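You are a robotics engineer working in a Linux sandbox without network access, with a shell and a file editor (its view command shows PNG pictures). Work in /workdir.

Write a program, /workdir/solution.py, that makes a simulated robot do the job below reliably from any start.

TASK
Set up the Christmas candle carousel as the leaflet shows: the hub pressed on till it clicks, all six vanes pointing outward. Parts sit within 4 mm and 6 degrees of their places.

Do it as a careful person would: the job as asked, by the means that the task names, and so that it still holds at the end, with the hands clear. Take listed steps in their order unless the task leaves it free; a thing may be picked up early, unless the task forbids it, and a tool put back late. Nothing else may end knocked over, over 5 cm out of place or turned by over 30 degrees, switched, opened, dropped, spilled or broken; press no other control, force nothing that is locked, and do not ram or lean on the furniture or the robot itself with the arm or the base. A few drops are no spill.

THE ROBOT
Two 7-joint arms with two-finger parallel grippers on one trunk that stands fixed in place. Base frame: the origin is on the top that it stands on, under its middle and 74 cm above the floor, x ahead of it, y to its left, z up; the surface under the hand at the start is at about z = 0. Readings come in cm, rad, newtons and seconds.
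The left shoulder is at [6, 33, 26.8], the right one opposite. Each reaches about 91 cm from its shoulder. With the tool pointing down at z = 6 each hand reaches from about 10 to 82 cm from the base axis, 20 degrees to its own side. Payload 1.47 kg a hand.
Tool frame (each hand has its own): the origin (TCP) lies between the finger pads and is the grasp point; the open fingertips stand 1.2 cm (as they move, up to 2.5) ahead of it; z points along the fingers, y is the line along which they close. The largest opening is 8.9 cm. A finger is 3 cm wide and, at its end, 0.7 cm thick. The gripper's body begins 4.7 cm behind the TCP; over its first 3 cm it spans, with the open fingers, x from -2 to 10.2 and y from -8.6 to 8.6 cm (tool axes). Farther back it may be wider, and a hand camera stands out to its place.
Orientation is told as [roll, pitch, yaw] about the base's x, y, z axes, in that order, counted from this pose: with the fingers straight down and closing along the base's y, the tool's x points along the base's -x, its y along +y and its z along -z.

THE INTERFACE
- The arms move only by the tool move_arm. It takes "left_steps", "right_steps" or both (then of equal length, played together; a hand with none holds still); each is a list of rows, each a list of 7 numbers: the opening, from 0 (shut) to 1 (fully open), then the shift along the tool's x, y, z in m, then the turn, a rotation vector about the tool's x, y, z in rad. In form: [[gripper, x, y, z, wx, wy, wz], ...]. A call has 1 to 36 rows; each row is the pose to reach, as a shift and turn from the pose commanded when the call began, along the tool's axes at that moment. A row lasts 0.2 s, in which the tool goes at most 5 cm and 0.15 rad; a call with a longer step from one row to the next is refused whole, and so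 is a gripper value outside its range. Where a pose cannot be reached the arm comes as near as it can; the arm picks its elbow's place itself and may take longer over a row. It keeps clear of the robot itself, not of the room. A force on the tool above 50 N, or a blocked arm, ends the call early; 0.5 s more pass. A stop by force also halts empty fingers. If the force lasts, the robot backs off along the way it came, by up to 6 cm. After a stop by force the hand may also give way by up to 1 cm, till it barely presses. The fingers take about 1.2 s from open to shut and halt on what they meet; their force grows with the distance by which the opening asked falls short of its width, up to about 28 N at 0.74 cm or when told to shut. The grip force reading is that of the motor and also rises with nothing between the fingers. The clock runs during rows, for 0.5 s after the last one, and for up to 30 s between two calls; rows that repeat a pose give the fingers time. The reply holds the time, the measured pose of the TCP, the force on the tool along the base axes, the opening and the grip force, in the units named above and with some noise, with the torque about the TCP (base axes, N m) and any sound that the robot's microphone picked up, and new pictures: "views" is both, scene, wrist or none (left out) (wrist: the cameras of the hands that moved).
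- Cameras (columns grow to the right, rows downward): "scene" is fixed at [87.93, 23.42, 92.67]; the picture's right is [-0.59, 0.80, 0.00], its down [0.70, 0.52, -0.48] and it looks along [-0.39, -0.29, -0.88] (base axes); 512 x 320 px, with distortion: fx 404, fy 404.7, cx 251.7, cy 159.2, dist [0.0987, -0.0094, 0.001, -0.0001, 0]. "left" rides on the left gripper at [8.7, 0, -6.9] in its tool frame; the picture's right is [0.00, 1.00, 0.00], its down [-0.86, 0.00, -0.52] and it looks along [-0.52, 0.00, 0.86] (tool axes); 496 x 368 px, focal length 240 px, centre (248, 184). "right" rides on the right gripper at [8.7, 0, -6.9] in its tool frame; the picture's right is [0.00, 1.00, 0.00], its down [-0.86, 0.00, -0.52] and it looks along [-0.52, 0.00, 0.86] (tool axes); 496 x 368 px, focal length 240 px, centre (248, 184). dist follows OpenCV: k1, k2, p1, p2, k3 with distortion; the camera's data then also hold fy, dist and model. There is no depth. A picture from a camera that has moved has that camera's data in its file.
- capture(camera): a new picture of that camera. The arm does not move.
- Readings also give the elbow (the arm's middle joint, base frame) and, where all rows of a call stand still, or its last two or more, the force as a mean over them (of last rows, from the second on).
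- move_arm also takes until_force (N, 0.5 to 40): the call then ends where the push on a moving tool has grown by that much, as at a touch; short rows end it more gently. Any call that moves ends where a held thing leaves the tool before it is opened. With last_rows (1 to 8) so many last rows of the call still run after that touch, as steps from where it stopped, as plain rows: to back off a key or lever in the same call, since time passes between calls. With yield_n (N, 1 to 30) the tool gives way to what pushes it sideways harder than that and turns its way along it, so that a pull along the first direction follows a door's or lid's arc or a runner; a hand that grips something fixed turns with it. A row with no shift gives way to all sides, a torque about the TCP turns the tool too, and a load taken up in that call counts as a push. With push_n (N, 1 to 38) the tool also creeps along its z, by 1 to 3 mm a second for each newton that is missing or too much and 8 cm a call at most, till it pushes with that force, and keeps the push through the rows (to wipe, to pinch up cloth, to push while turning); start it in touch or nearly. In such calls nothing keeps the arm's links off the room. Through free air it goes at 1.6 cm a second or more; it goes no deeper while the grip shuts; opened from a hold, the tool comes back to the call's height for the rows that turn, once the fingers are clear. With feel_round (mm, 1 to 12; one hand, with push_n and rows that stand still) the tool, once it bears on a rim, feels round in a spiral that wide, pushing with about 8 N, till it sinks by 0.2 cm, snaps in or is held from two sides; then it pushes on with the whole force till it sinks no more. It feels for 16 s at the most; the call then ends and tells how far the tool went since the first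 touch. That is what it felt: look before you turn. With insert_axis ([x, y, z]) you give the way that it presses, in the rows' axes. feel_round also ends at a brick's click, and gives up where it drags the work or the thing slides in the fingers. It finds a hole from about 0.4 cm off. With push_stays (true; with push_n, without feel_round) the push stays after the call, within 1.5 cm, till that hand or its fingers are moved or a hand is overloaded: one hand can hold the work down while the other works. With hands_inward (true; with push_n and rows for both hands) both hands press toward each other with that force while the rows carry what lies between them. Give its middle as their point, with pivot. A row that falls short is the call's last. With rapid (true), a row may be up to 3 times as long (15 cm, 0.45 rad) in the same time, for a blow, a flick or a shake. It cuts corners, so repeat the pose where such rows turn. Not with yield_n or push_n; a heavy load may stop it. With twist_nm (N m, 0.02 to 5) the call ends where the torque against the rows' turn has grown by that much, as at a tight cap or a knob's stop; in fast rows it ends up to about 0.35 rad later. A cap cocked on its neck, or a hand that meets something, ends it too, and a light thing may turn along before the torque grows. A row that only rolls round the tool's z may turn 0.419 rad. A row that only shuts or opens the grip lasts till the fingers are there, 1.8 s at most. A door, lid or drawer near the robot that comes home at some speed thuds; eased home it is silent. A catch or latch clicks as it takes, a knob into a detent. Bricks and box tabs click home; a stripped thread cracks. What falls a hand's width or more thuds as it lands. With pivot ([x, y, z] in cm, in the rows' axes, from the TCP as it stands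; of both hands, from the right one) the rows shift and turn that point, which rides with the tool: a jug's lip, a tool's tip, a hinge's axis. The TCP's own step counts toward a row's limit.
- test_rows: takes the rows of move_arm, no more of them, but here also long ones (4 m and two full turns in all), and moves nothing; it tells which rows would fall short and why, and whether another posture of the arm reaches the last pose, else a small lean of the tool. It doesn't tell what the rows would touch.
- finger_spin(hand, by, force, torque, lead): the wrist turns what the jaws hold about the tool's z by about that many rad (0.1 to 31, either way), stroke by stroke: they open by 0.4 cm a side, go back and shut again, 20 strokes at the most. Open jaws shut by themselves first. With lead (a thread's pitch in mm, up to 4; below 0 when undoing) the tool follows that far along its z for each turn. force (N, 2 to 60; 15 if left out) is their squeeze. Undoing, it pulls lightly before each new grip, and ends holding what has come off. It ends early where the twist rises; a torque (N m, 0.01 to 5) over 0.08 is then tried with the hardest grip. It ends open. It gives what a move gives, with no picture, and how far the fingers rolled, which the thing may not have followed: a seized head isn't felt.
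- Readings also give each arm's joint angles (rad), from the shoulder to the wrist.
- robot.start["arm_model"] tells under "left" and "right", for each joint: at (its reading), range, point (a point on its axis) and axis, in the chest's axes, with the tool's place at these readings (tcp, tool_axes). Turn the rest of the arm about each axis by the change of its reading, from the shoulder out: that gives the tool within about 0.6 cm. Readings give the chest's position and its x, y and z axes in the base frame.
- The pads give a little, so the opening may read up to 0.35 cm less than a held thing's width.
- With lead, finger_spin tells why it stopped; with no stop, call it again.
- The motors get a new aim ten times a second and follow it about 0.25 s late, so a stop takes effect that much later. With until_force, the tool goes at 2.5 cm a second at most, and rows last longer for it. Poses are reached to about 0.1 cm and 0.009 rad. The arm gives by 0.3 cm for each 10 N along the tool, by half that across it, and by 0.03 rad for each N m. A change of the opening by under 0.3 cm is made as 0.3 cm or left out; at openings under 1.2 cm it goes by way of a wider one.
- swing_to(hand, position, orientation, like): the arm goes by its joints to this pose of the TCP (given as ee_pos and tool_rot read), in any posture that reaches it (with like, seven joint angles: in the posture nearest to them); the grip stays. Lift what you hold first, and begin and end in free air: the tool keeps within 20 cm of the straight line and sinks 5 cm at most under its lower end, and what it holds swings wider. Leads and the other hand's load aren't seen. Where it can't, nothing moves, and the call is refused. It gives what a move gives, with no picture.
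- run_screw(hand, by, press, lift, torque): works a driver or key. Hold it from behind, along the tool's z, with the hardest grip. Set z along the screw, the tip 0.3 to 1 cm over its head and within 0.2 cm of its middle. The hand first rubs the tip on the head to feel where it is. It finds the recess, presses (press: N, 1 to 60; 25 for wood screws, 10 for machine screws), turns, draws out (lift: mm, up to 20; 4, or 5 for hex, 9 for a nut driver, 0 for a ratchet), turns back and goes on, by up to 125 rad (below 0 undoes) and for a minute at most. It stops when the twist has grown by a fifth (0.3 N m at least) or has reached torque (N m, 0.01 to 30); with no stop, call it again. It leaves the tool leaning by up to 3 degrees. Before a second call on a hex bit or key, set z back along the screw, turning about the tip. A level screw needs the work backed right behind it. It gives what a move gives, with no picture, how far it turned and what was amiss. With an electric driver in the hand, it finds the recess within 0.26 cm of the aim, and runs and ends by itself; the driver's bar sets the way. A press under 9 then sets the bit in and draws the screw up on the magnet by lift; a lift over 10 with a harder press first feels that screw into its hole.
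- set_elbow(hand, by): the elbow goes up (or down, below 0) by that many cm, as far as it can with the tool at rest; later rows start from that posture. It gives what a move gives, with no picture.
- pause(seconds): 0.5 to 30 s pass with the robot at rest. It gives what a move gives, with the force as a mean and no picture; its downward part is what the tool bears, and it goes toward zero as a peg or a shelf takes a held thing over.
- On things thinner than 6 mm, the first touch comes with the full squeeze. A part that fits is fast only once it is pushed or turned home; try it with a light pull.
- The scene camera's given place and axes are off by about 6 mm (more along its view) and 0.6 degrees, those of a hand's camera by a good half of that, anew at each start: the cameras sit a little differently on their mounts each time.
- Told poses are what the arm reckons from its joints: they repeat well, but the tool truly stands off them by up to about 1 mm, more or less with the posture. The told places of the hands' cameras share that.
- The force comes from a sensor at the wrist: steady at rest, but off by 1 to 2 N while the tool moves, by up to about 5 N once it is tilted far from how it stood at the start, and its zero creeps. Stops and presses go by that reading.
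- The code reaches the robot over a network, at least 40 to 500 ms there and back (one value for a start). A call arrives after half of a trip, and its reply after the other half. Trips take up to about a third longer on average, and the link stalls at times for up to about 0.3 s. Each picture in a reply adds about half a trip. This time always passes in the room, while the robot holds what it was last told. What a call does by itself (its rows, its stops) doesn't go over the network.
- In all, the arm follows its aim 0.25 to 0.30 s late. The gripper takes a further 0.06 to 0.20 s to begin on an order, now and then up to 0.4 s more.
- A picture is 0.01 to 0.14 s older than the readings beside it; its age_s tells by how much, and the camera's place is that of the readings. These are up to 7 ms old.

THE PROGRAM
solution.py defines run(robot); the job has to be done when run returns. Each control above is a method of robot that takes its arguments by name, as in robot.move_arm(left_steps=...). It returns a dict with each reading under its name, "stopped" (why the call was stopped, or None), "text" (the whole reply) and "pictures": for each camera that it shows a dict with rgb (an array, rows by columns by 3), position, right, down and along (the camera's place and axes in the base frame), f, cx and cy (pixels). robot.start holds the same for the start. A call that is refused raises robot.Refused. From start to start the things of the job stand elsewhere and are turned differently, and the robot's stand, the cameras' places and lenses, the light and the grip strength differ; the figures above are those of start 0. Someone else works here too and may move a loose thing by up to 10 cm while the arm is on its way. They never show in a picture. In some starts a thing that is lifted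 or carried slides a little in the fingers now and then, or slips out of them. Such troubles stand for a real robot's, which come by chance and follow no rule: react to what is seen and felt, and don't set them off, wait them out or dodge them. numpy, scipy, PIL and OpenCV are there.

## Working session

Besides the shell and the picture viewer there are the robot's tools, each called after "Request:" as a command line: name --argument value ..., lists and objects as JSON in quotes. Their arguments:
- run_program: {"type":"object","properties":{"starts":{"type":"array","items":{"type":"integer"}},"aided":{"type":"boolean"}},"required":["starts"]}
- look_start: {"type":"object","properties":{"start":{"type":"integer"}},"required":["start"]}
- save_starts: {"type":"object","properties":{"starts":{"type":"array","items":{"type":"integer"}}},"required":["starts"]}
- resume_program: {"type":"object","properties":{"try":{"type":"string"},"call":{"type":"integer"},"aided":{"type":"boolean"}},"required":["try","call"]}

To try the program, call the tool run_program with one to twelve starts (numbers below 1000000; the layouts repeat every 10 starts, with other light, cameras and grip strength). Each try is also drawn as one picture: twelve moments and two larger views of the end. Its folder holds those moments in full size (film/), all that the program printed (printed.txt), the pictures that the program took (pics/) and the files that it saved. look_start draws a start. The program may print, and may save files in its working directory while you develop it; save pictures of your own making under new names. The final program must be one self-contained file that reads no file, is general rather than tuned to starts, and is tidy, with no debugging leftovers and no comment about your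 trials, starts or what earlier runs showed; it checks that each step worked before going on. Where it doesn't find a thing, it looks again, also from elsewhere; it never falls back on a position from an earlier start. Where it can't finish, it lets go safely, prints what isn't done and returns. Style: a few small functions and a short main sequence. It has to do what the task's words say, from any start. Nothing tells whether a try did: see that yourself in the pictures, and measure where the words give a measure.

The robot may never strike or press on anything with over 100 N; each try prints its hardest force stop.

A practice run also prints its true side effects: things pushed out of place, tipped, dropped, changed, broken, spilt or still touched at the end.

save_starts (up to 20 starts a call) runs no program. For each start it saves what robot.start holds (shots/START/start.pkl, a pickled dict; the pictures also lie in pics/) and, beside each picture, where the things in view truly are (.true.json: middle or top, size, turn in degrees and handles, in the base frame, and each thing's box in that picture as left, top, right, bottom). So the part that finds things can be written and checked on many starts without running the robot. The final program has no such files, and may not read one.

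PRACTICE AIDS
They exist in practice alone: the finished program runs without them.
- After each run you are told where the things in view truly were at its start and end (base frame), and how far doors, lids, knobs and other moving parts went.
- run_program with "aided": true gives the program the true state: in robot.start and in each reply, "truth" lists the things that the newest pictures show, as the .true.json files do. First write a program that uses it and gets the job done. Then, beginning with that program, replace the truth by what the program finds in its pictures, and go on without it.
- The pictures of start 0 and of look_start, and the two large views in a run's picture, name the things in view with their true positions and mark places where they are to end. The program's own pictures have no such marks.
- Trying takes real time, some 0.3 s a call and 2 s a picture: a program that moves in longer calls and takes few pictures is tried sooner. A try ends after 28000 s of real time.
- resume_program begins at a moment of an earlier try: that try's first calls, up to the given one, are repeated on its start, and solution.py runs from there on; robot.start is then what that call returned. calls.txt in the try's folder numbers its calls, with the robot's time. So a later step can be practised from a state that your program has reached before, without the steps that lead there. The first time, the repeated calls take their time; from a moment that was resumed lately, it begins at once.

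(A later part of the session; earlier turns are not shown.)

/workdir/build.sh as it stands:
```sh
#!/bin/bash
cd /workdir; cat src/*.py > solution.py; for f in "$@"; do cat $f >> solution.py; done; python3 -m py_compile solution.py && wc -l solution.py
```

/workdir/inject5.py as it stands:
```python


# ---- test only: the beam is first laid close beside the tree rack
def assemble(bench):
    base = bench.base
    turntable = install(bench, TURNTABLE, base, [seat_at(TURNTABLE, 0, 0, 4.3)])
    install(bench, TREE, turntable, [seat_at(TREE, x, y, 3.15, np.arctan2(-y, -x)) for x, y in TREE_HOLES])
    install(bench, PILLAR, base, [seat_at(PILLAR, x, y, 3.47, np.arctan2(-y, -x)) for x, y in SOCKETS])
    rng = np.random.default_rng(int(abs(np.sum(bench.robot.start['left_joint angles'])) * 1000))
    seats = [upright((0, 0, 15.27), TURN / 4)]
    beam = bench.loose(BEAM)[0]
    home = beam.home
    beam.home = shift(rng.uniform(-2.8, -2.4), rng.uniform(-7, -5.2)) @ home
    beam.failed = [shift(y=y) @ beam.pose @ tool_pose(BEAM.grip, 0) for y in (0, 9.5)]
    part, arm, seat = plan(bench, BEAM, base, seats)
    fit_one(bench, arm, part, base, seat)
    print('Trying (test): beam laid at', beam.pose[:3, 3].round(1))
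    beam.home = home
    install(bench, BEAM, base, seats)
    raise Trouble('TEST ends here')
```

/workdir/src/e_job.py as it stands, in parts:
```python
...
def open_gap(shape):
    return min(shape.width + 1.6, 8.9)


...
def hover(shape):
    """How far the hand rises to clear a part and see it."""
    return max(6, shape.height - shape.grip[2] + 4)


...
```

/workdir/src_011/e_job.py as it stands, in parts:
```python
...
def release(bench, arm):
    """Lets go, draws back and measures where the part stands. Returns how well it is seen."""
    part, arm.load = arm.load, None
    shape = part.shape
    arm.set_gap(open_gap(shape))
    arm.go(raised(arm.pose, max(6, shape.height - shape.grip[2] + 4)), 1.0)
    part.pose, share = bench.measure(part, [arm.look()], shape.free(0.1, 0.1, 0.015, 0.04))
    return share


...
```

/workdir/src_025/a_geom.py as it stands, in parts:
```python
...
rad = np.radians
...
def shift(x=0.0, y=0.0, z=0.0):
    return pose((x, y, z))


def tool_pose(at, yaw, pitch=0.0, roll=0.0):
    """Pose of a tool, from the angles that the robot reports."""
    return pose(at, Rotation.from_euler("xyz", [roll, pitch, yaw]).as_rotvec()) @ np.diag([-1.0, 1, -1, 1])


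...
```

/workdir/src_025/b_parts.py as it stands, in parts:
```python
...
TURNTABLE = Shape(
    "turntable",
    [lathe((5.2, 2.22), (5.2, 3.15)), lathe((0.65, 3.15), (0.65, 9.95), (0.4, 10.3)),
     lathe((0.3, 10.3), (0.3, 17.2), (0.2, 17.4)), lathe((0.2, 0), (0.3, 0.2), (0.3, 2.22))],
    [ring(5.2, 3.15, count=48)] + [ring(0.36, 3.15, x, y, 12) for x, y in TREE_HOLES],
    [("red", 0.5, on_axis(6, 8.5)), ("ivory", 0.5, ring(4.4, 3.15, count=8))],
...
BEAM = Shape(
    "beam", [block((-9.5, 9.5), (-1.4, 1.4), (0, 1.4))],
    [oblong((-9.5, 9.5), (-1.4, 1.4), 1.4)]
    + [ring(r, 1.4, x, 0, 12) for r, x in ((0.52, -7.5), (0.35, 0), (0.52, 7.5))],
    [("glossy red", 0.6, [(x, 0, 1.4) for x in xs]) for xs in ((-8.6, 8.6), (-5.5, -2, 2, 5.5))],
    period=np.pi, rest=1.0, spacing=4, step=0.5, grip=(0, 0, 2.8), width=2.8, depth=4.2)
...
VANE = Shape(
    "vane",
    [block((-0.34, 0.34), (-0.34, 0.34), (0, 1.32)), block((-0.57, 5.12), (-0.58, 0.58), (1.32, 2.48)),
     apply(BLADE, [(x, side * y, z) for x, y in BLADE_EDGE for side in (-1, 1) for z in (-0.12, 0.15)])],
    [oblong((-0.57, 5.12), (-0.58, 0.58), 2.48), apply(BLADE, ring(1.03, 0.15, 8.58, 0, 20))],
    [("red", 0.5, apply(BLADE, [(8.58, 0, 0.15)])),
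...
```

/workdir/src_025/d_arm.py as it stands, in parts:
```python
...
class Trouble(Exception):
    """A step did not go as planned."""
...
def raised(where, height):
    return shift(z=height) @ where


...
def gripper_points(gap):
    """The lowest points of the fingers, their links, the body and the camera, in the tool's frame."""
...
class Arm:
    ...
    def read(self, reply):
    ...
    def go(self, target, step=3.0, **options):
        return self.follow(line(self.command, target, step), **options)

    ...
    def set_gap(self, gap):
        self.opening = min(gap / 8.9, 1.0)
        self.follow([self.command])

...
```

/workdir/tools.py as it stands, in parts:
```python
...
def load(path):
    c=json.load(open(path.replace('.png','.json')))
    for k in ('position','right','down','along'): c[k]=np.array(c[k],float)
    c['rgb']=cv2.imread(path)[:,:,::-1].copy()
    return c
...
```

```bash
cd /workdir && cat src/e_job.py
```

```text
# ---------------------------------------------------------------- the bench

KIT = {TURNTABLE: 1, TREE: 2, PILLAR: 2, BEAM: 1, CANDLE: 4, HUB: 1, VANE: 6}
FLAT = (BEAM, HUB)  # these lie on the mat; the others stand in racks
LEAFLET = 27  # a wrist that is farther than this behind the middle of the base would meet the leaflet


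class Bench:
    """The two arms and what is known of the parts."""

    def __init__(self, robot):
        self.robot, self.arms = robot, [Arm(robot, "left"), Arm(robot, "right")]
        self.base, self.parts = None, []

    def loose(self, shape):
        return [part for part in self.parts if part.shape is shape and not part.seated]

    def around(self, part):
        """The parts that may hide this one."""
        return [(other.shape, other.pose) for other in self.parts if other is not part and other is not self.base
                and np.linalg.norm((other.pose - part.pose)[:2, 3]) < 16]

    def measure(self, part, views, spreads, **options):
        """The part's pose as these views show it, and the share of its outline that they bear out."""
        shape, others = part.shape, self.around(part)
        where, share = refine(shape, views, part.pose, spreads, others, **options)
        if len(part.carried) < len(shape.holes):
            where = turn_to_holes(views[-1], where, shape.holes, others, shape.period / 2)
            where, share = refine(shape, views, where, spreads, others, **options)
        return where, share

    def park(self, arm):
        rest = tool_pose(arm.shoulder * (1, 1.3, 0) + (38, 0, 30), np.pi)
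        if distance(arm.pose, rest) > 2:
            arm.travel(rest, self.parts)

    def make_room(self, arm):
        self.park(self.arms[arm is self.arms[0]])

    def view_from(self, arm, offset, yaw=np.pi, pitch=0.0):
        """A picture from a place told from the middle of the base."""
        arm.travel(tool_pose(self.base.pose[:3, 3] + offset, yaw, pitch), self.parts)
        return arm.look()


def find_base(bench):
    def views():
        for arm in bench.arms:
            yield View(bench.robot.start["pictures"][arm.side], arm.mount, arm.pose)
        for arm in bench.arms:
            bench.park(arm)
        yield View(bench.robot.capture(camera="scene")["pictures"]["scene"], np.zeros(6))
        for arm in bench.arms:
            bench.make_room(arm)
            arm.travel(tool_pose((54, 14 * arm.sign, 32), np.pi), [])
            yield arm.look()

    for view in views():
        for where in search(BASE, [view], (50, 0), (22, 45)):
            if view.shows(apply(where, BASE.points)).mean() > 0.7:
                return Part(BASE, upright(where[:3, 3], wrap(yaw_of(where), np.pi)))
    raise Trouble("the base was not found")


def calibrate(bench, arm):
    """Works out how the hand's camera sits, from views all round the base. Returns the views."""
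    bench.make_room(arm)
    close = [bench.view_from(arm, (-2.5 * np.cos(yaw), -2.5 * np.sin(yaw), height), yaw)
             for yaw, height in zip(arm.sign * rad([90, 180, 270, 180]), (21, 13, 21, 24))]
    wide = [bench.view_from(arm, (5, arm.sign * side, 29)) for side in (14, 34)]
    start = (search(BASE, close[3:], bench.base.pose[:2, 3], (4, 4)) or [bench.base.pose])[0]

    def sights(values):
        arm.mount[:] = values[:6]
        bench.base.pose = start @ pose(values[6:9], values[9:])
        return [(view, BASE, bench.base.pose, ()) for view in close + wide[:1]]

    _, share = adjust(sights, np.zeros(12), [0.4] * 3 + [0.008] * 3 + [0.6, 0.6, 0.02, 0.002, 0.002, 0.03], WIDE)
    if share < 0.45:
        raise Trouble(f"the {arm.side} camera could not be calibrated")
    return close + wide


def survey(bench, views):
    """Finds all the loose parts, looking again from elsewhere for any that are missing."""
    for yaw in (None, 135, 225):
        for arm in bench.arms if yaw else ():
            bench.make_room(arm)
            views = views + [bench.view_from(arm, (3, 24 * arm.sign, 27), rad(yaw))]
        for shape, count in KIT.items():
            if len(bench.loose(shape)) < count:
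                found = search(shape, views, bench.base.pose[:2, 3], (22, 50), count)
                bench.parts = [part for part in bench.parts if part.shape is not shape]
                bench.parts += [Part(shape, where) for where in found]
        missing = [shape.name for shape, count in KIT.items() if len(bench.loose(shape)) < count]
        if not missing:
            return
    raise Trouble("not found: " + ", ".join(missing))


# ---------------------------------------------------------------- one part

def alike(shape, where):
    """The poses in which a part is the same as in this one."""
    return [where @ upright((0, 0, 0), yaw) for yaw in np.arange(0, TURN - 0.01, shape.period or TURN / 12)]


def turned_like(part, where):
    return min(alike(part.shape, where), key=lambda same: angle_between(same, part.pose))


def open_gap(shape):
    return min(shape.width + 1.6, 8.9)


def grips(shape):
    """The ways to hold a shape, each with a cost. Some serve only for a part that is hemmed in or has fallen."""
    usual = tool_pose(shape.grip, 0, shape.lean)
    others = {VANE: [(tool_pose(shape.grip, np.pi), 15)], BEAM: [(shift(x) @ usual, 200) for x in (-9.5, 9.5)],
              TURNTABLE: [(tool_pose(shape.grip, 0, rad(45)), 15)]}
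    return [(usual, 0)] + others.get(shape, [])


def strain(arm, take, put):
    """Grows with the reach, which lowers the elbow towards the leaflet, and with the twist of the wrist."""
    reaches = np.array([np.linalg.norm(arm.wrist(tool)[:2]) - 0.3 * arm.wrist(tool)[2] for tool in (take, put)])
    twists = np.array([arm.twist(take), arm.twist(put)])
    return (reaches.max() + 3 * max(reaches.max() - 62, 0) + 0.3 * reaches.sum() + abs(twists[0] - twists[1])
            + np.abs(twists).sum() + 40 * np.maximum(np.abs(twists) - 2.3, 0).sum())


def failures(part, tool):
    """How often a grasp like this one has not worked."""
    return sum(distance(tool, other) < 1.5 and abs(wrap(heading(tool) - heading(other), np.pi)) < 0.4
               for other in part.failed)


def plan(bench, shape, host, seats):
    """Chooses the nearest part with room for the gripper, and the arm, grip and seat that strain least."""
    yaws = (0,) if shape.period in (0, TURN) else (0, np.pi)
    goals = [seat @ upright((0, 0, 0), yaw) for seat in seats for yaw in yaws]
    parts = sorted(bench.loose(shape), key=lambda part: distance(part.pose, host.pose))
    in_the_way = [part for part, seat in product(parts, seats) if distance(part.pose, host.pose @ seat) < 1.5]
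    for margin, part in product((1.0, 0.25), in_the_way or parts):
        skyline, options = Skyline([other for other in bench.parts if other is not part], margin, floor=0.0), []
        for where, (grip, cost) in product(alike(shape, part.pose), grips(shape)):
            take = where @ grip
            room = min(skyline.clearance(apply(take, gripper_points(open_gap(shape)))),
                       apply(take, WRIST)[0] - bench.base.pose[0, 3] + LEAFLET)
            cost += 20 * max(0, 1 - room) + 500 * failures(part, take)
            options += [(cost + strain(arm, take, host.pose @ goal @ grip), where, grip, arm, goal)
                        for goal, arm in product(goals, bench.arms) if room > 0 and lean_of(take) > rad(140)]
        if options:
            _, part.pose, part.grip, arm, goal = min(options, key=lambda option: option[0])
            return part, arm, goal
    raise Trouble(f"there is no room to take a {shape.name}")


def sighting(bench, part, views, reach):
    """The pose in which these views show the part, within reach of where it was, or None."""
    shape, around = part.shape, part.pose[:2, 3]
    known = [other.pose for other in bench.parts if other is not part and other.shape is shape]
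    found = [where for where in search(shape, views, around, (reach, reach), len(known) + 1)
             if all(distance(where, other) > 1.5 for other in known)]
    if KIT.get(shape) == 1:
        level = refine(shape, views, found[0], shape.flat(0.1, 0.02))[1] if found else 0
        fallen, share = search_fallen(shape, views, around, reach)
        if share > max(0.5, level + 0.08):
            return fallen
    return found[0] if found else None


def relocate(bench, part):
    """Searches for a part that may have been moved or dropped."""
    arm = min(bench.arms, key=lambda arm: np.linalg.norm(arm.shoulder - part.pose[:3, 3]))
    x, y, _ = (part.pose - bench.base.pose)[:3, 3]
    bench.make_room(arm)
    views = []
    for reach, places in ((14, ((-6, 180), (3, 180), (12, 180))), (25, ((12, 150), (0, 150), (0, 210)))):
        views += [bench.view_from(arm, (x / 2, y + side * arm.sign, 27), rad(yaw), rad(15)) for side, yaw in places]
        where = sighting(bench, part, views, reach)
        if where is not None:
            part.failed = part.failed if distance(where, part.pose) < 0.5 else []
            return part.move(turned_like(part, where))
    raise Trouble(f"the {part.shape.name} is out of sight or lies on its side")


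def hover(shape):
    """How far the hand rises to clear a part and see it."""
    return max(6, shape.height - shape.grip[2] + 4)


def close_on(bench, arm, part):
    """Looks at the part from above, goes down to it and shuts the fingers."""
    shape, view = part.shape, arm.look()
    where, share = best_fit(bench.measure(part, [view], shape.flat(0.2, 0.03), reaches=way) for way in (NARROW, WIDE))
    if share < 0.4 or distance(where, part.pose) > 0.6:
        raise Trouble(f"the {shape.name} is not seen where it was")
    if shape.holes:  # round to the fingers, which need not turn with the holes
        part.grip = upright((0, 0, 0), -yaw_of(inv(part.pose) @ where)) @ part.grip
    part.pose = part.origin = where
    if not arm.go(part.grasp(4), 0.5, until_force=6):
        arm.go(part.grasp(), 0.5, until_force=6)
    if distance(arm.pose, part.grasp()) > 0.3:
        raise Trouble(f"the fingers met something beside the {shape.name}")
    arm.set_gap(0)
    if not arm.holds(shape):
        arm.set_gap(open_gap(shape))
        raise Trouble(f"the fingers missed the {shape.name}")


def pick(bench, arm, part):
    arm.opening = open_gap(part.shape) / 8.9
    try:
        arm.travel(part.grasp(hover(part.shape)), bench.parts)
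        close_on(bench, arm, part)
    except Trouble:
        part.failed.append(part.grasp())
        raise
    x, _, z = (inv(arm.pose) @ part.grasp())[:3, 3]
    arm.load, arm.hold = part, shift(x, 0, z) @ inv(part.grip)
    arm.go(raised(arm.pose, 3), 0.5)


def check_middle(bench, arm, view):
    """A flat part that was moved along the fingers is still caught by them, but not by its middle."""
    part = arm.load
    holds = [shift(x) @ arm.hold for x in np.arange(-9, 9.1, 0.5) if abs(x) < part.shape.points[:, 0].max()]
    shares = [refine(part.shape, [view], arm.pose @ hold, part.shape.free(0.15, 0.1, 0.02, 0.002), bench.around(part),
                     reaches=NARROW[2:])[1] for hold in holds]
    if max(shares) > shares[len(holds) // 2] + 0.08:
        hold = holds[np.argmax(shares)]
        part.origin, arm.hold = part.origin @ inv(arm.hold) @ hold, hold
        raise Trouble(f"the {part.shape.name} is not held by its middle")


def check_hold(bench, arm, view):
    """Measures how the part sits in the fingers, where it may have slid down or swung between the pads."""
    part, pads = arm.load, arm.pose @ shift(z=1.2)
    spin = 0.03 if part.shape in (TURNTABLE, HUB) else 0.002
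    droop = 0.04 if part.shape is VANE else 0.004
    where, share = bench.measure(part, [view], (0.05, 0.12, 0.05, 0.02, droop, spin), about=pads)
    guesses = [raised(pads @ pose(turn=(0, swing, 0)) @ inv(pads) @ where, -slide)
               for slide, swing in product((0, 0.7), rad([0, -3.5, 3.5, -9, 9, -16, 16]))]
    slid, better = best_fit(refine(part.shape, [view], guess, (0.06, 0.12, 0.5, 0.02, 0.08, spin), bench.around(part),
                                   about=pads, reaches=WIDE[2:]) for guess in guesses)
    if better > share + 0.1 and (distance(slid, where) > 0.25 or angle_between(slid, where) > rad(2)):
        where, share = slid, better
    if share < 0.25:
        raise Trouble(f"the {part.shape.name} is not held as it should be")
    part.pose, arm.hold = where, inv(arm.pose) @ where


def aim(bench, arm, host, seat):
    """Brings the part near its seat and measures both in one picture."""
    shape = arm.load.shape
    aside = {BEAM: shift(y=5 * arm.sign), HUB: shift(x=6)}.get(shape, shift())
    if shape is VANE and arm.load.grip[0, 0] > 0:
        aside = shift(-2.6, 6.5)
    spreads = (0.1, 0.1, 0, 0, 0, 0.005) if host is bench.base else host.shape.free(0.1, 0.03, 0.01, 0.05)
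    for _ in range(2):
        arm.travel(raised(host.pose @ seat @ aside @ inv(arm.hold), shape.depth + 3), bench.parts)
        if not arm.holds(shape):
            raise Trouble(f"the {shape.name} has slipped")
        view = arm.look()
        where, share = bench.measure(host, [view], spreads)
        if share > 0.4:
            host.move(where)
            if shape in FLAT:
                check_middle(bench, arm, view)
            return check_hold(bench, arm, view)
        relocate(bench, bench.base)
    raise Trouble(f"the {host.shape.name} is not to be seen")


NUDGES = [(0, 0), (0, 0), (1, 0), (-1, 0), (0, 1), (0, -1), (2, 0), (-2, 0), (0, 2), (0, -2)]


def lower(arm, where, nudge):
    """Lowers the load to a pose, by touch. Returns whether it came to rest there; if not, it is lifted again."""
    tool, depth = where @ inv(arm.hold), arm.load.shape.depth
    tool[:3, 3] += apply(upright((0, 0, 0), heading(tool)), (0.1 * nudge[0], 0.08 * nudge[1], 0))
    arm.reach(raised(tool, depth + 0.5))
    if arm.go(raised(tool, -0.8), 0.1, until_force=6) and arm.pose[2, 3] - tool[2, 3] < 0.35:
        return True
    arm.go(raised(tool, depth + 1))
    return False


def insert(bench, arm, host, seat):
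    """Lowers the load into its seat. Where it lands on the rim it is tried again, a little aside."""
    for nudge in NUDGES:
        aim(bench, arm, host, seat)
        if lower(arm, host.pose @ seat, nudge):
            return
    raise Trouble(f"the {arm.load.shape.name} does not go in")


def square_up(bench, arm, host):
    """The rotor turns at a touch. This turns it back to the leaflet's heading, by the part just put in."""
    off = wrap(yaw_of(host.pose) - yaw_of(bench.base.pose) - TURN / 4 * (host.shape is HUB), host.shape.period)
    if host.shape.holes and abs(off) > rad(1.5):
        back = upright(host.pose[:3, 3], -off) @ shift(*-host.pose[:3, 3])
        arm.follow([blend(arm.command, back @ arm.command, k / 6) for k in range(1, 7)], until_force=6)
        host.move(back @ host.pose)


def release(arm):
    shape, arm.load = arm.load.shape, None
    arm.set_gap(open_gap(shape))
    arm.go(raised(arm.pose, hover(shape)), 1.0)


def in_place(bench, arm, part, goal):
    """Whether a part that has been let go sits at the goal. In doubt it is looked at again from aside."""
    above, leeway = arm.pose, rad(4 if part.shape is HUB else 5.5)
    for aside in (None, (0, 4 * arm.sign), (-4, 0)):
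        if aside:
            arm.travel(shift(*aside) @ above, bench.parts)
        where, share = bench.measure(part, [arm.look()], part.shape.free(0.1, 0.1, 0.015, 0.04))
        if share > 0.4:
            part.pose = where
            turned = angle_between(where, goal) if part.shape.period else lean_of(where)
            if distance(where, goal) < 0.35 and turned < leeway:
                return True
    return False


def put_down(bench, arm, where):
    """Stands the load in its rack, or lays it on the mat."""
    shape, tool = arm.load.shape, where @ inv(arm.hold)
    arm.travel(raised(tool, shape.depth + 3), bench.parts)
    if shape in FLAT or not any(lower(arm, where, nudge) for nudge in NUDGES[1:]):
        arm.go(raised(tool, -0.8), 0.1, until_force=4)
    release(arm)


def empty_hand(bench, arm):
    """Puts back what the hand still holds, and draws the hand up."""
    if not arm.load:
        return arm.go(raised(arm.pose, 4), 0.5, until_force=8)
    arm.set_gap(0)
    if arm.gap < 0.3:
        return release(arm)
    put_down(bench, arm, arm.load.origin)


def fit_one(bench, arm, part, host, seat):
    bench.make_room(arm)
    pick(bench, arm, part)
    if part.shape is BEAM and part.grip[0, 3]:  # held by an end: first to where its middle can be taken
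        part.failed.clear()
        return put_down(bench, arm, turned_like(part, part.home))
    if part.shape is TURNTABLE:  # only now is it known how its holes lie in the fingers
        seat = min(alike(TURNTABLE, seat), key=lambda same: strain(arm, arm.pose, host.pose @ same @ part.grip))
    arm.sounds.clear()
    insert(bench, arm, host, seat)
    square_up(bench, arm, host)
    release(arm)
    part.seated = in_place(bench, arm, part, host.pose @ seat)


def install(bench, shape, host, seats):
    """Fills the seats, which are told in the host's frame, with parts of this shape. Returns the last."""
    for _ in range(len(seats) + 7):
        part, arm, seat = plan(bench, shape, host, seats)
        try:
            fit_one(bench, arm, part, host, seat)
        except Trouble as trouble:
            print("Trying again:", trouble)
            empty_hand(bench, arm)
            relocate(bench, part)
        if part.seated:
            host.carried.append(part)
            seats = [other for other in seats if distance(other, seat) > 1]
        if not seats:
            return part
    raise Trouble(f"a {shape.name} could not be fitted")


def press_home(bench, hub):
    """Presses on the hub's knob with the shut fingers, harder and harder, till it clicks."""
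    arm = min(bench.arms, key=lambda arm: distance(arm.pose, hub.pose))
    on_knob = tool_pose(apply(hub.pose, (0, 0, HUB.height + FINGERTIP)), heading(arm.pose))
    for _ in range(3):
        arm.reach(raised(on_knob, 1))
        arm.set_gap(0)
        arm.go(raised(on_knob, -1), 0.1, until_force=6)
        for force in (15, 25, 33, 38, 38):
            if not arm.clicked():
                arm.follow([arm.command] * 8, push_n=force)
        arm.go(raised(on_knob, 4), 0.5)
        if arm.clicked():
            return print("The hub has clicked.")
    raise Trouble("the hub does not click")


# ---------------------------------------------------------------- the job

def seat_at(shape, x, y, top, yaw=0.0):
    """The seat in a hole whose rim is at `top`. A round part is held with the camera away from `yaw`."""
    return upright((x, y, top - shape.depth), yaw)


def assemble(bench):
    base = bench.base
    turntable = install(bench, TURNTABLE, base, [seat_at(TURNTABLE, 0, 0, 4.3)])
    tree = install(bench, TREE, turntable, [seat_at(TREE, x, y, 3.15, np.arctan2(-y, -x)) for x, y in TREE_HOLES])
    install(bench, PILLAR, base, [seat_at(PILLAR, x, y, 3.47, np.arctan2(-y, -x)) for x, y in SOCKETS])
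    beam = install(bench, BEAM, base, [upright((0, 0, 15.27), TURN / 4)])
    for side in (CUPS[:2], CUPS[2:]):
        install(bench, CANDLE, base, [seat_at(CANDLE, x, y, 3.66, np.arctan2(0, -x)) for x, y in side])
    # The hub turns with the trees once it is on, so it is set square to them.
    x, y = (inv(beam.pose) @ tree.pose)[:2, 3]
    hub = install(bench, HUB, beam, [seat_at(HUB, 0, 0, 4.3, np.arctan2(x, -y))])
    press_home(bench, hub)
    # The side away from the waiting vanes is filled first, so that no blade stands over them.
    waiting = bench.loose(VANE)
    holes = sorted(VANE_HOLES, key=lambda hole: -sum(distance(hub.pose @ hole, vane.pose) for vane in waiting))
    for side in (holes[:3], holes[3:]):
        install(bench, VANE, hub, [hole @ seat_at(VANE, 0, 0, 2.0) for hole in side])


def withdraw(bench):
    """Leaves both hands empty and clear of the carousel."""
    for arm in bench.arms:
        try:
            if arm.load:
                empty_hand(bench, arm)
            bench.park(arm)
        except Trouble as trouble:
            print(f"The {arm.side} arm could not be parked:", trouble)


def run(robot):
    bench = Bench(robot)
    try:
        bench.base = find_base(bench)
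        bench.parts = [bench.base]
        survey(bench, [view for arm in bench.arms for view in calibrate(bench, arm)])
        assemble(bench)
        print("The carousel is set up.")
    except Trouble as trouble:
        fitted = [part.shape for part in bench.parts if part.seated]
        lacking = {shape.name: count - fitted.count(shape) for shape, count in KIT.items()}
        missing = [f"{count} x {name}" for name, count in lacking.items() if count]
        print(f"Not finished: {trouble}. Still to be fitted: {', '.join(missing)}.")
    withdraw(bench)
```

```bash
cd /workdir && python3 - <<'EOF'
import re
p='src/e_job.py'
s=open(p).read()
s=s.replace('''def open_gap(shape):
    return min(shape.width + 1.6, 8.9)
''','''def open_gap(part):
    """The fingers open less for a beam that they have failed to take, as it may lie close beside something."""
    return min(part.shape.width + (0.6 if part.shape is BEAM and part.failed else 1.6), 8.9)
''')
s=s.replace('''    others = {VANE: [(tool_pose(shape.grip, np.pi), 15)], BEAM: [(shift(x) @ usual, 200) for x in (-9.5, 9.5)],
              TURNTABLE: [(tool_pose(shape.grip, 0, rad(45)), 15)]}
''','''    others = {VANE: [(tool_pose(shape.grip, np.pi), 15)], TURNTABLE: [(tool_pose(shape.grip, 0, rad(45)), 15)],
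              BEAM: [(shift(x) @ usual, 900 - 25 * abs(x)) for x in (-8.2, -4.5, 4.5, 8.2)]}
''')
s=s.replace("gripper_points(open_gap(shape))","gripper_points(open_gap(part))")
s=s.replace('''        arm.set_gap(open_gap(shape))
        raise Trouble(f"the fingers missed''','''        arm.set_gap(open_gap(part))
        raise Trouble(f"the fingers missed''')
s=s.replace("arm.opening = open_gap(part.shape) / 8.9","arm.opening = open_gap(part) / 8.9")
s=s.replace('''    shape, arm.load = arm.load.shape, None
    arm.set_gap(open_gap(shape))
    arm.go(raised(arm.pose, hover(shape)), 1.0)
''','''    part, arm.load = arm.load, None
    arm.set_gap(open_gap(part))
    arm.go(raised(arm.pose, hover(part.shape)), 1.0)
''')
s=s.replace("# held by an end: first","# held off its middle: first")
s=s.replace("first to where its middle can be taken","first to where the middle can be taken")
s=s.replace("range(len(seats) + 7)","range(len(seats) + 9)")
open(p,'w').write(s)
EOF
diff -r src src_025; grep -n "open_gap" src/*.py devhook.py; cat devhook.py; ls runs | tail -3; ls runs/026* 
```

```text
diff -r src/e_job.py src_025/e_job.py
112,114c112,113
< def open_gap(part):
<     """The fingers open less for a beam that they have failed to take, as it may lie close beside something."""
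<     return min(part.shape.width + (0.6 if part.shape is BEAM and part.failed else 1.6), 8.9)
---
> def open_gap(shape):
>     return min(shape.width + 1.6, 8.9)
120,121c119,120
<     others = {VANE: [(tool_pose(shape.grip, np.pi), 15)], TURNTABLE: [(tool_pose(shape.grip, 0, rad(45)), 15)],
<               BEAM: [(shift(x) @ usual, 900 - 25 * abs(x)) for x in (-8.2, -4.5, 4.5, 8.2)]}
---
>     others = {VANE: [(tool_pose(shape.grip, np.pi), 15)], BEAM: [(shift(x) @ usual, 200) for x in (-8.2, 8.2)],
>               TURNTABLE: [(tool_pose(shape.grip, 0, rad(45)), 15)]}
149c148
<             room = min(skyline.clearance(apply(take, gripper_points(open_gap(part)))),
---
>             room = min(skyline.clearance(apply(take, gripper_points(open_gap(shape)))),
209c208
<         arm.set_gap(open_gap(part))
---
>         arm.set_gap(open_gap(shape))
214c213
<     arm.opening = open_gap(part) / 8.9
---
>     arm.opening = open_gap(part.shape) / 8.9
310,312c309,311
<     part, arm.load = arm.load, None
<     arm.set_gap(open_gap(part))
<     arm.go(raised(arm.pose, hover(part.shape)), 1.0)
---
>     shape, arm.load = arm.load.shape, None
>     arm.set_gap(open_gap(shape))
>     arm.go(raised(arm.pose, hover(shape)), 1.0)
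352c351
<     if part.shape is BEAM and part.grip[0, 3]:  # held off its middle: first to where the middle can be taken
---
>     if part.shape is BEAM and part.grip[0, 3]:  # held by an end: first to where its middle can be taken
366c365
<     for _ in range(len(seats) + 9):
---
>     for _ in range(len(seats) + 7):
src/e_job.py:112:def open_gap(part):
src/e_job.py:149:            room = min(skyline.clearance(apply(take, gripper_points(open_gap(part)))),
src/e_job.py:209:        arm.set_gap(open_gap(part))
src/e_job.py:214:    arm.opening = open_gap(part) / 8.9
src/e_job.py:311:    arm.set_gap(open_gap(part))


# ---- development logging
import time as _time, pickle as _pickle
np.set_printoptions(precision=2, suppress=True, linewidth=200)
import builtins as _b
def print(*a):
    with open('dev.txt', 'a') as f: _b.print(*a, file=f)
    if str(a[0]).startswith(('Trying', 'Not fin', 'The ', 'cpu')): _b.print(f"#{_S['n']}", *a)
_S = {'n': 0, 'truth': [], 'bench': None}
def _p(w): return f"{w[:3,3]} yaw{np.degrees(yaw_of(w)):.1f} tilt{np.degrees(w[:2,2]).round(1)}"
def _true(shape, w):
    c = apply(w, (5.13 if shape is VANE else 0, 0, shape.height / 2))
    T = [t for t in _S['truth'] if shape.name in t['name']]
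    if not T: return ''
    t = min(T, key=lambda t: np.linalg.norm(c - t['centre']))
    return f" TRUE-est {t['centre'] - c} yaw{t['yaw']} tilt{t['tilt']}"
def _dump():
    b = _S['bench']
    if b and b.base:
        st = dict(parts=[(p.shape.name, p.pose.tolist(), p.seated, [b.parts.index(c) for c in p.carried]) for p in b.parts], grips=[None if p.grip is None else p.grip.tolist() for p in b.parts], origins=[p.origin.tolist() for p in b.parts],
                  arms=[(a.mount.tolist(), a.opening, b.parts.index(a.load) if a.load in b.parts else None, None if a.hold is None else a.hold.tolist(), a.pose.tolist(), a.gap) for a in b.arms])
        _pickle.dump(st, open(f"st{_S['n']:03d}.pkl", 'wb'))
class _Rob:
    def __init__(s, r): s._r = r; s.start = r.start; s.Refused = r.Refused
    def __getattr__(s, name):
        def call(**kw):
            if name == 'capture': _dump()
            r = getattr(s._r, name)(**kw); _S['n'] += 1
            if r.get('truth'): _S['truth'] = r['truth']['things'] if isinstance(r['truth'], dict) else r['truth']
            side = 'left' if 'left_steps' in kw else 'right' if 'right_steps' in kw else None
            extra = [l for l in r['text'].split('\n') if not l.startswith(('left_', 'right_', 'time', 'chest', 'taken', 'left j', 'right j', 'pictures', 'truth'))]
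            opts = {k: v for k, v in kw.items() if not k.endswith('steps') and k != 'insert_axis'}
            with open('log.pkl','ab') as f: _pickle.dump((_S['n'],name,kw,{k:v for k,v in r.items() if k not in('pictures',)}),f)
            if name in ('set_elbow', 'swing_to'): print(f"   #{_S['n']} t{r['time']:.0f} {name} {r[kw['hand']+'_ee_pos']} el{r[kw['hand']+'_elbow']} J{r[kw['hand']+'_joint angles']}", ' | '.join(extra)[:200])
            if side and (opts or extra or _S.get('all')):
                print(f"   #{_S['n']} t{r['time']:.0f} {side[0]} {opts} {r[side+'_ee_pos']} F{r[side+'_contact_force']} g{r[side+'_finger_gap']} el{r[side+'_elbow']} j7 {r[side+'_joint angles'][6]}",
                      ' | '.join(extra).replace('the force on the tool changed by as much as was asked; the commanded pose now lies on the row\'s line, as far along as the tool got', 'touch')[:420])
            return r
        return call
_measure = Bench.measure
def _m(self, part, views, spreads, **o):
    w, sh = _measure(self, part, views, spreads, **o)
    d = inv(part.pose) @ w
    print(f"  #{_S['n']} fit {part.shape.name} {_p(w)} moved{d[:3,3]} {np.degrees(turn_of(d)).round(1)} share {sh:.2f}" + _true(part.shape, w))
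    return w, sh
Bench.measure = _m
def _wrap(name, before=None, after=None):
    f = globals()[name]
    def g(*a, **k):
        if before: before(*a, **k)
        r = f(*a, **k)
        if after: after(r, *a, **k)
        return r
    globals()[name] = g
_wrap('calibrate', after=lambda r, b, a: print('calib', a.side, (a.mount * [1, 1, 1, 57.3, 57.3, 57.3]), _p(b.base.pose)))
_wrap('survey', after=lambda r, b, v: print('survey', [(p.shape.name[:3], *p.pose[:2, 3].round(2).tolist()) for p in b.parts]))
_wrap('pick', before=lambda b, a, p: (_dump(), print(f"PICK #{_S['n']} {p.shape.name} {a.side} {_p(p.pose)}")))
_wrap('check_hold', after=lambda r, b, a, v: print(f"  hold #{_S['n']} {(a.hold @ a.load.grip)[:3,3]} {np.degrees(turn_of(a.hold @ a.load.grip)).round(1)}" + _true(a.load.shape, a.load.pose)))
_wrap('relocate', after=lambda r, b, p: print(f"  relocated #{_S['n']} {p.shape.name} {_p(p.pose)}" + _true(p.shape, p.pose)))
_wrap('release', before=lambda a: print(f"  release #{_S['n']} at {_p(a.load.pose)}"))
_wrap('in_place', after=lambda r, b, a, p, g: print(f"  inplace {r} {p.shape.name} off{(inv(g) @ p.pose)[:3,3]} {np.degrees(turn_of(inv(g) @ p.pose)).round(1)}"))
_init = Bench.__init__
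def _i(self, robot): _init(self, robot); _S['bench'] = self
Bench.__init__ = _i
_run = run
def run(robot):
    _run(_Rob(robot)); print('cpu', _time.process_time())
026_start3
026_start4
026_start9
runs/026_start0:
calls.txt
dev.txt
film
film.png
log.pkl
pics
printed.txt
solution.py
st004.pkl
st006.pkl
st008.pkl
st011.pkl
st013.pkl
st015.pkl
st019.pkl
st021.pkl
st023.pkl
st025.pkl
st027.pkl
st029.pkl
st031.pkl
st033.pkl
st040.pkl
st045.pkl
st047.pkl
st049.pkl
st056.pkl
st061.pkl
st064.pkl
st066.pkl
st074.pkl
st079.pkl
st083.pkl
st084.pkl
st091.pkl
st096.pkl
st097.pkl
st099.pkl
st106.pkl
st111.pkl
st114.pkl
st116.pkl
st128.pkl
st131.pkl
st136.pkl
st138.pkl
st140.pkl
st142.pkl
st144.pkl
st158.pkl
st160.pkl
st166.pkl
st172.pkl

runs/026_start1:
calls.txt
dev.txt
film
film.png
log.pkl
pics
printed.txt
solution.py
st004.pkl
st006.pkl
st008.pkl
st010.pkl
st012.pkl
st014.pkl
st018.pkl
st020.pkl
st022.pkl
st024.pkl
st026.pkl
st028.pkl
st031.pkl
st032.pkl
st039.pkl
st044.pkl
st046.pkl
st048.pkl
st055.pkl
st060.pkl
st063.pkl
st065.pkl
st073.pkl
st078.pkl
st081.pkl
st082.pkl
st089.pkl
st094.pkl
st095.pkl
st096.pkl
st103.pkl
st108.pkl
st111.pkl
st113.pkl
st125.pkl
st128.pkl
st135.pkl
st141.pkl

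runs/026_start2:
calls.txt
dev.txt
film
film.png
log.pkl
pics
printed.txt
solution.py
st004.pkl
st006.pkl
st008.pkl
st011.pkl
st013.pkl
st015.pkl
st019.pkl
st021.pkl
st023.pkl
st025.pkl
st027.pkl
st029.pkl
st031.pkl
st033.pkl
st040.pkl
st045.pkl
st047.pkl
st049.pkl
st056.pkl
st061.pkl
st064.pkl
st066.pkl
st074.pkl
st079.pkl
st083.pkl
st084.pkl
st091.pkl
st096.pkl
st097.pkl
st098.pkl
st105.pkl
st110.pkl
st113.pkl
st115.pkl

runs/026_start3:
calls.txt
dev.txt
film
film.png
log.pkl
pics
printed.txt
solution.py
st003.pkl
st005.pkl
st007.pkl
st009.pkl
st011.pkl
st013.pkl
st016.pkl
st018.pkl
st020.pkl
st022.pkl
st024.pkl
st026.pkl
st028.pkl
st030.pkl
st037.pkl
st042.pkl
st044.pkl
st046.pkl
st053.pkl
st058.pkl
st061.pkl
st063.pkl
st071.pkl
st076.pkl
st080.pkl
st081.pkl
st088.pkl
st093.pkl
st094.pkl
st095.pkl
st102.pkl
st107.pkl
st110.pkl
st112.pkl
st124.pkl
st127.pkl
st133.pkl
st135.pkl
st137.pkl
st139.pkl
st141.pkl
st148.pkl
st150.pkl
st152.pkl
st153.pkl
st155.pkl
st160.pkl
st162.pkl
st164.pkl
st166.pkl
st168.pkl
st174.pkl
st176.pkl
st178.pkl
st179.pkl
st181.pkl
st186.pkl
st188.pkl
st190.pkl
st192.pkl
st194.pkl
st202.pkl
st204.pkl
st206.pkl
st207.pkl
st209.pkl
st214.pkl
st216.pkl
st218.pkl
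st220.pkl
st222.pkl
st228.pkl
st230.pkl
st232.pkl

runs/026_start4:
calls.txt
dev.txt
film
film.png
log.pkl
pics
printed.txt
solution.py
st004.pkl
st006.pkl
st008.pkl
st011.pkl
st013.pkl
st015.pkl
st018.pkl
st020.pkl
st022.pkl
st024.pkl
st026.pkl
st028.pkl
st030.pkl
st032.pkl
st039.pkl
st044.pkl
st046.pkl
st048.pkl
st055.pkl
st060.pkl
st063.pkl
st065.pkl
st073.pkl
st078.pkl
st082.pkl
st083.pkl
st090.pkl
st095.pkl
st096.pkl
st098.pkl
st105.pkl
st110.pkl
st113.pkl
st115.pkl
st127.pkl
st130.pkl
st135.pkl
st137.pkl
st139.pkl
st141.pkl
st143.pkl
st157.pkl
st159.pkl
st165.pkl
st171.pkl

runs/026_start9:
calls.txt
dev.txt
film
film.png
log.pkl
pics
printed.txt
solution.py
st005.pkl
st007.pkl
st010.pkl
st013.pkl
st015.pkl
st017.pkl
st021.pkl
st023.pkl
st025.pkl
st027.pkl
st029.pkl
st031.pkl
st034.pkl
st035.pkl
st042.pkl
st047.pkl
st049.pkl
st051.pkl
st058.pkl
st063.pkl
st066.pkl
st068.pkl
st076.pkl
st081.pkl
st084.pkl
st085.pkl
st092.pkl
st097.pkl
st098.pkl
st099.pkl
st106.pkl
st111.pkl
st114.pkl
st116.pkl
st128.pkl
st131.pkl
st137.pkl
st139.pkl
st141.pkl
st143.pkl
st145.pkl
st159.pkl
st161.pkl
st167.pkl
st173.pkl
```

```bash
cd /workdir && python3 - <<'EOF'
s=open('inject5.py').read()
s=s.replace("shift(rng.uniform(-2.8, -2.4), rng.uniform(-7, -5.2))","shift(rng.uniform(-3.2, -2.4), rng.uniform(-10, -6.2))")
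s=s.replace("for y in (0, 9.5)]","for y in (0, 0, 8.2)]")
open('inject5.py','w').write(s)
EOF
./build.sh devhook.py inject5.py; awk 'length>120' src/*.py; grep -h "Trying (test)" runs/026_start*/printed.txt; python3 -m pyflakes solution.py 2>/dev/null | head
```

```text
1251 solution.py
#128 Trying (test): beam laid at [58.4  9.   1.1]
#125 Trying (test): beam laid at [63.5  9.7  1. ]
#124 Trying (test): beam laid at [58.2  9.3  1. ]
#127 Trying (test): beam laid at [58.2  9.3  1. ]
#128 Trying (test): beam laid at [63.1  9.6  1. ]
```

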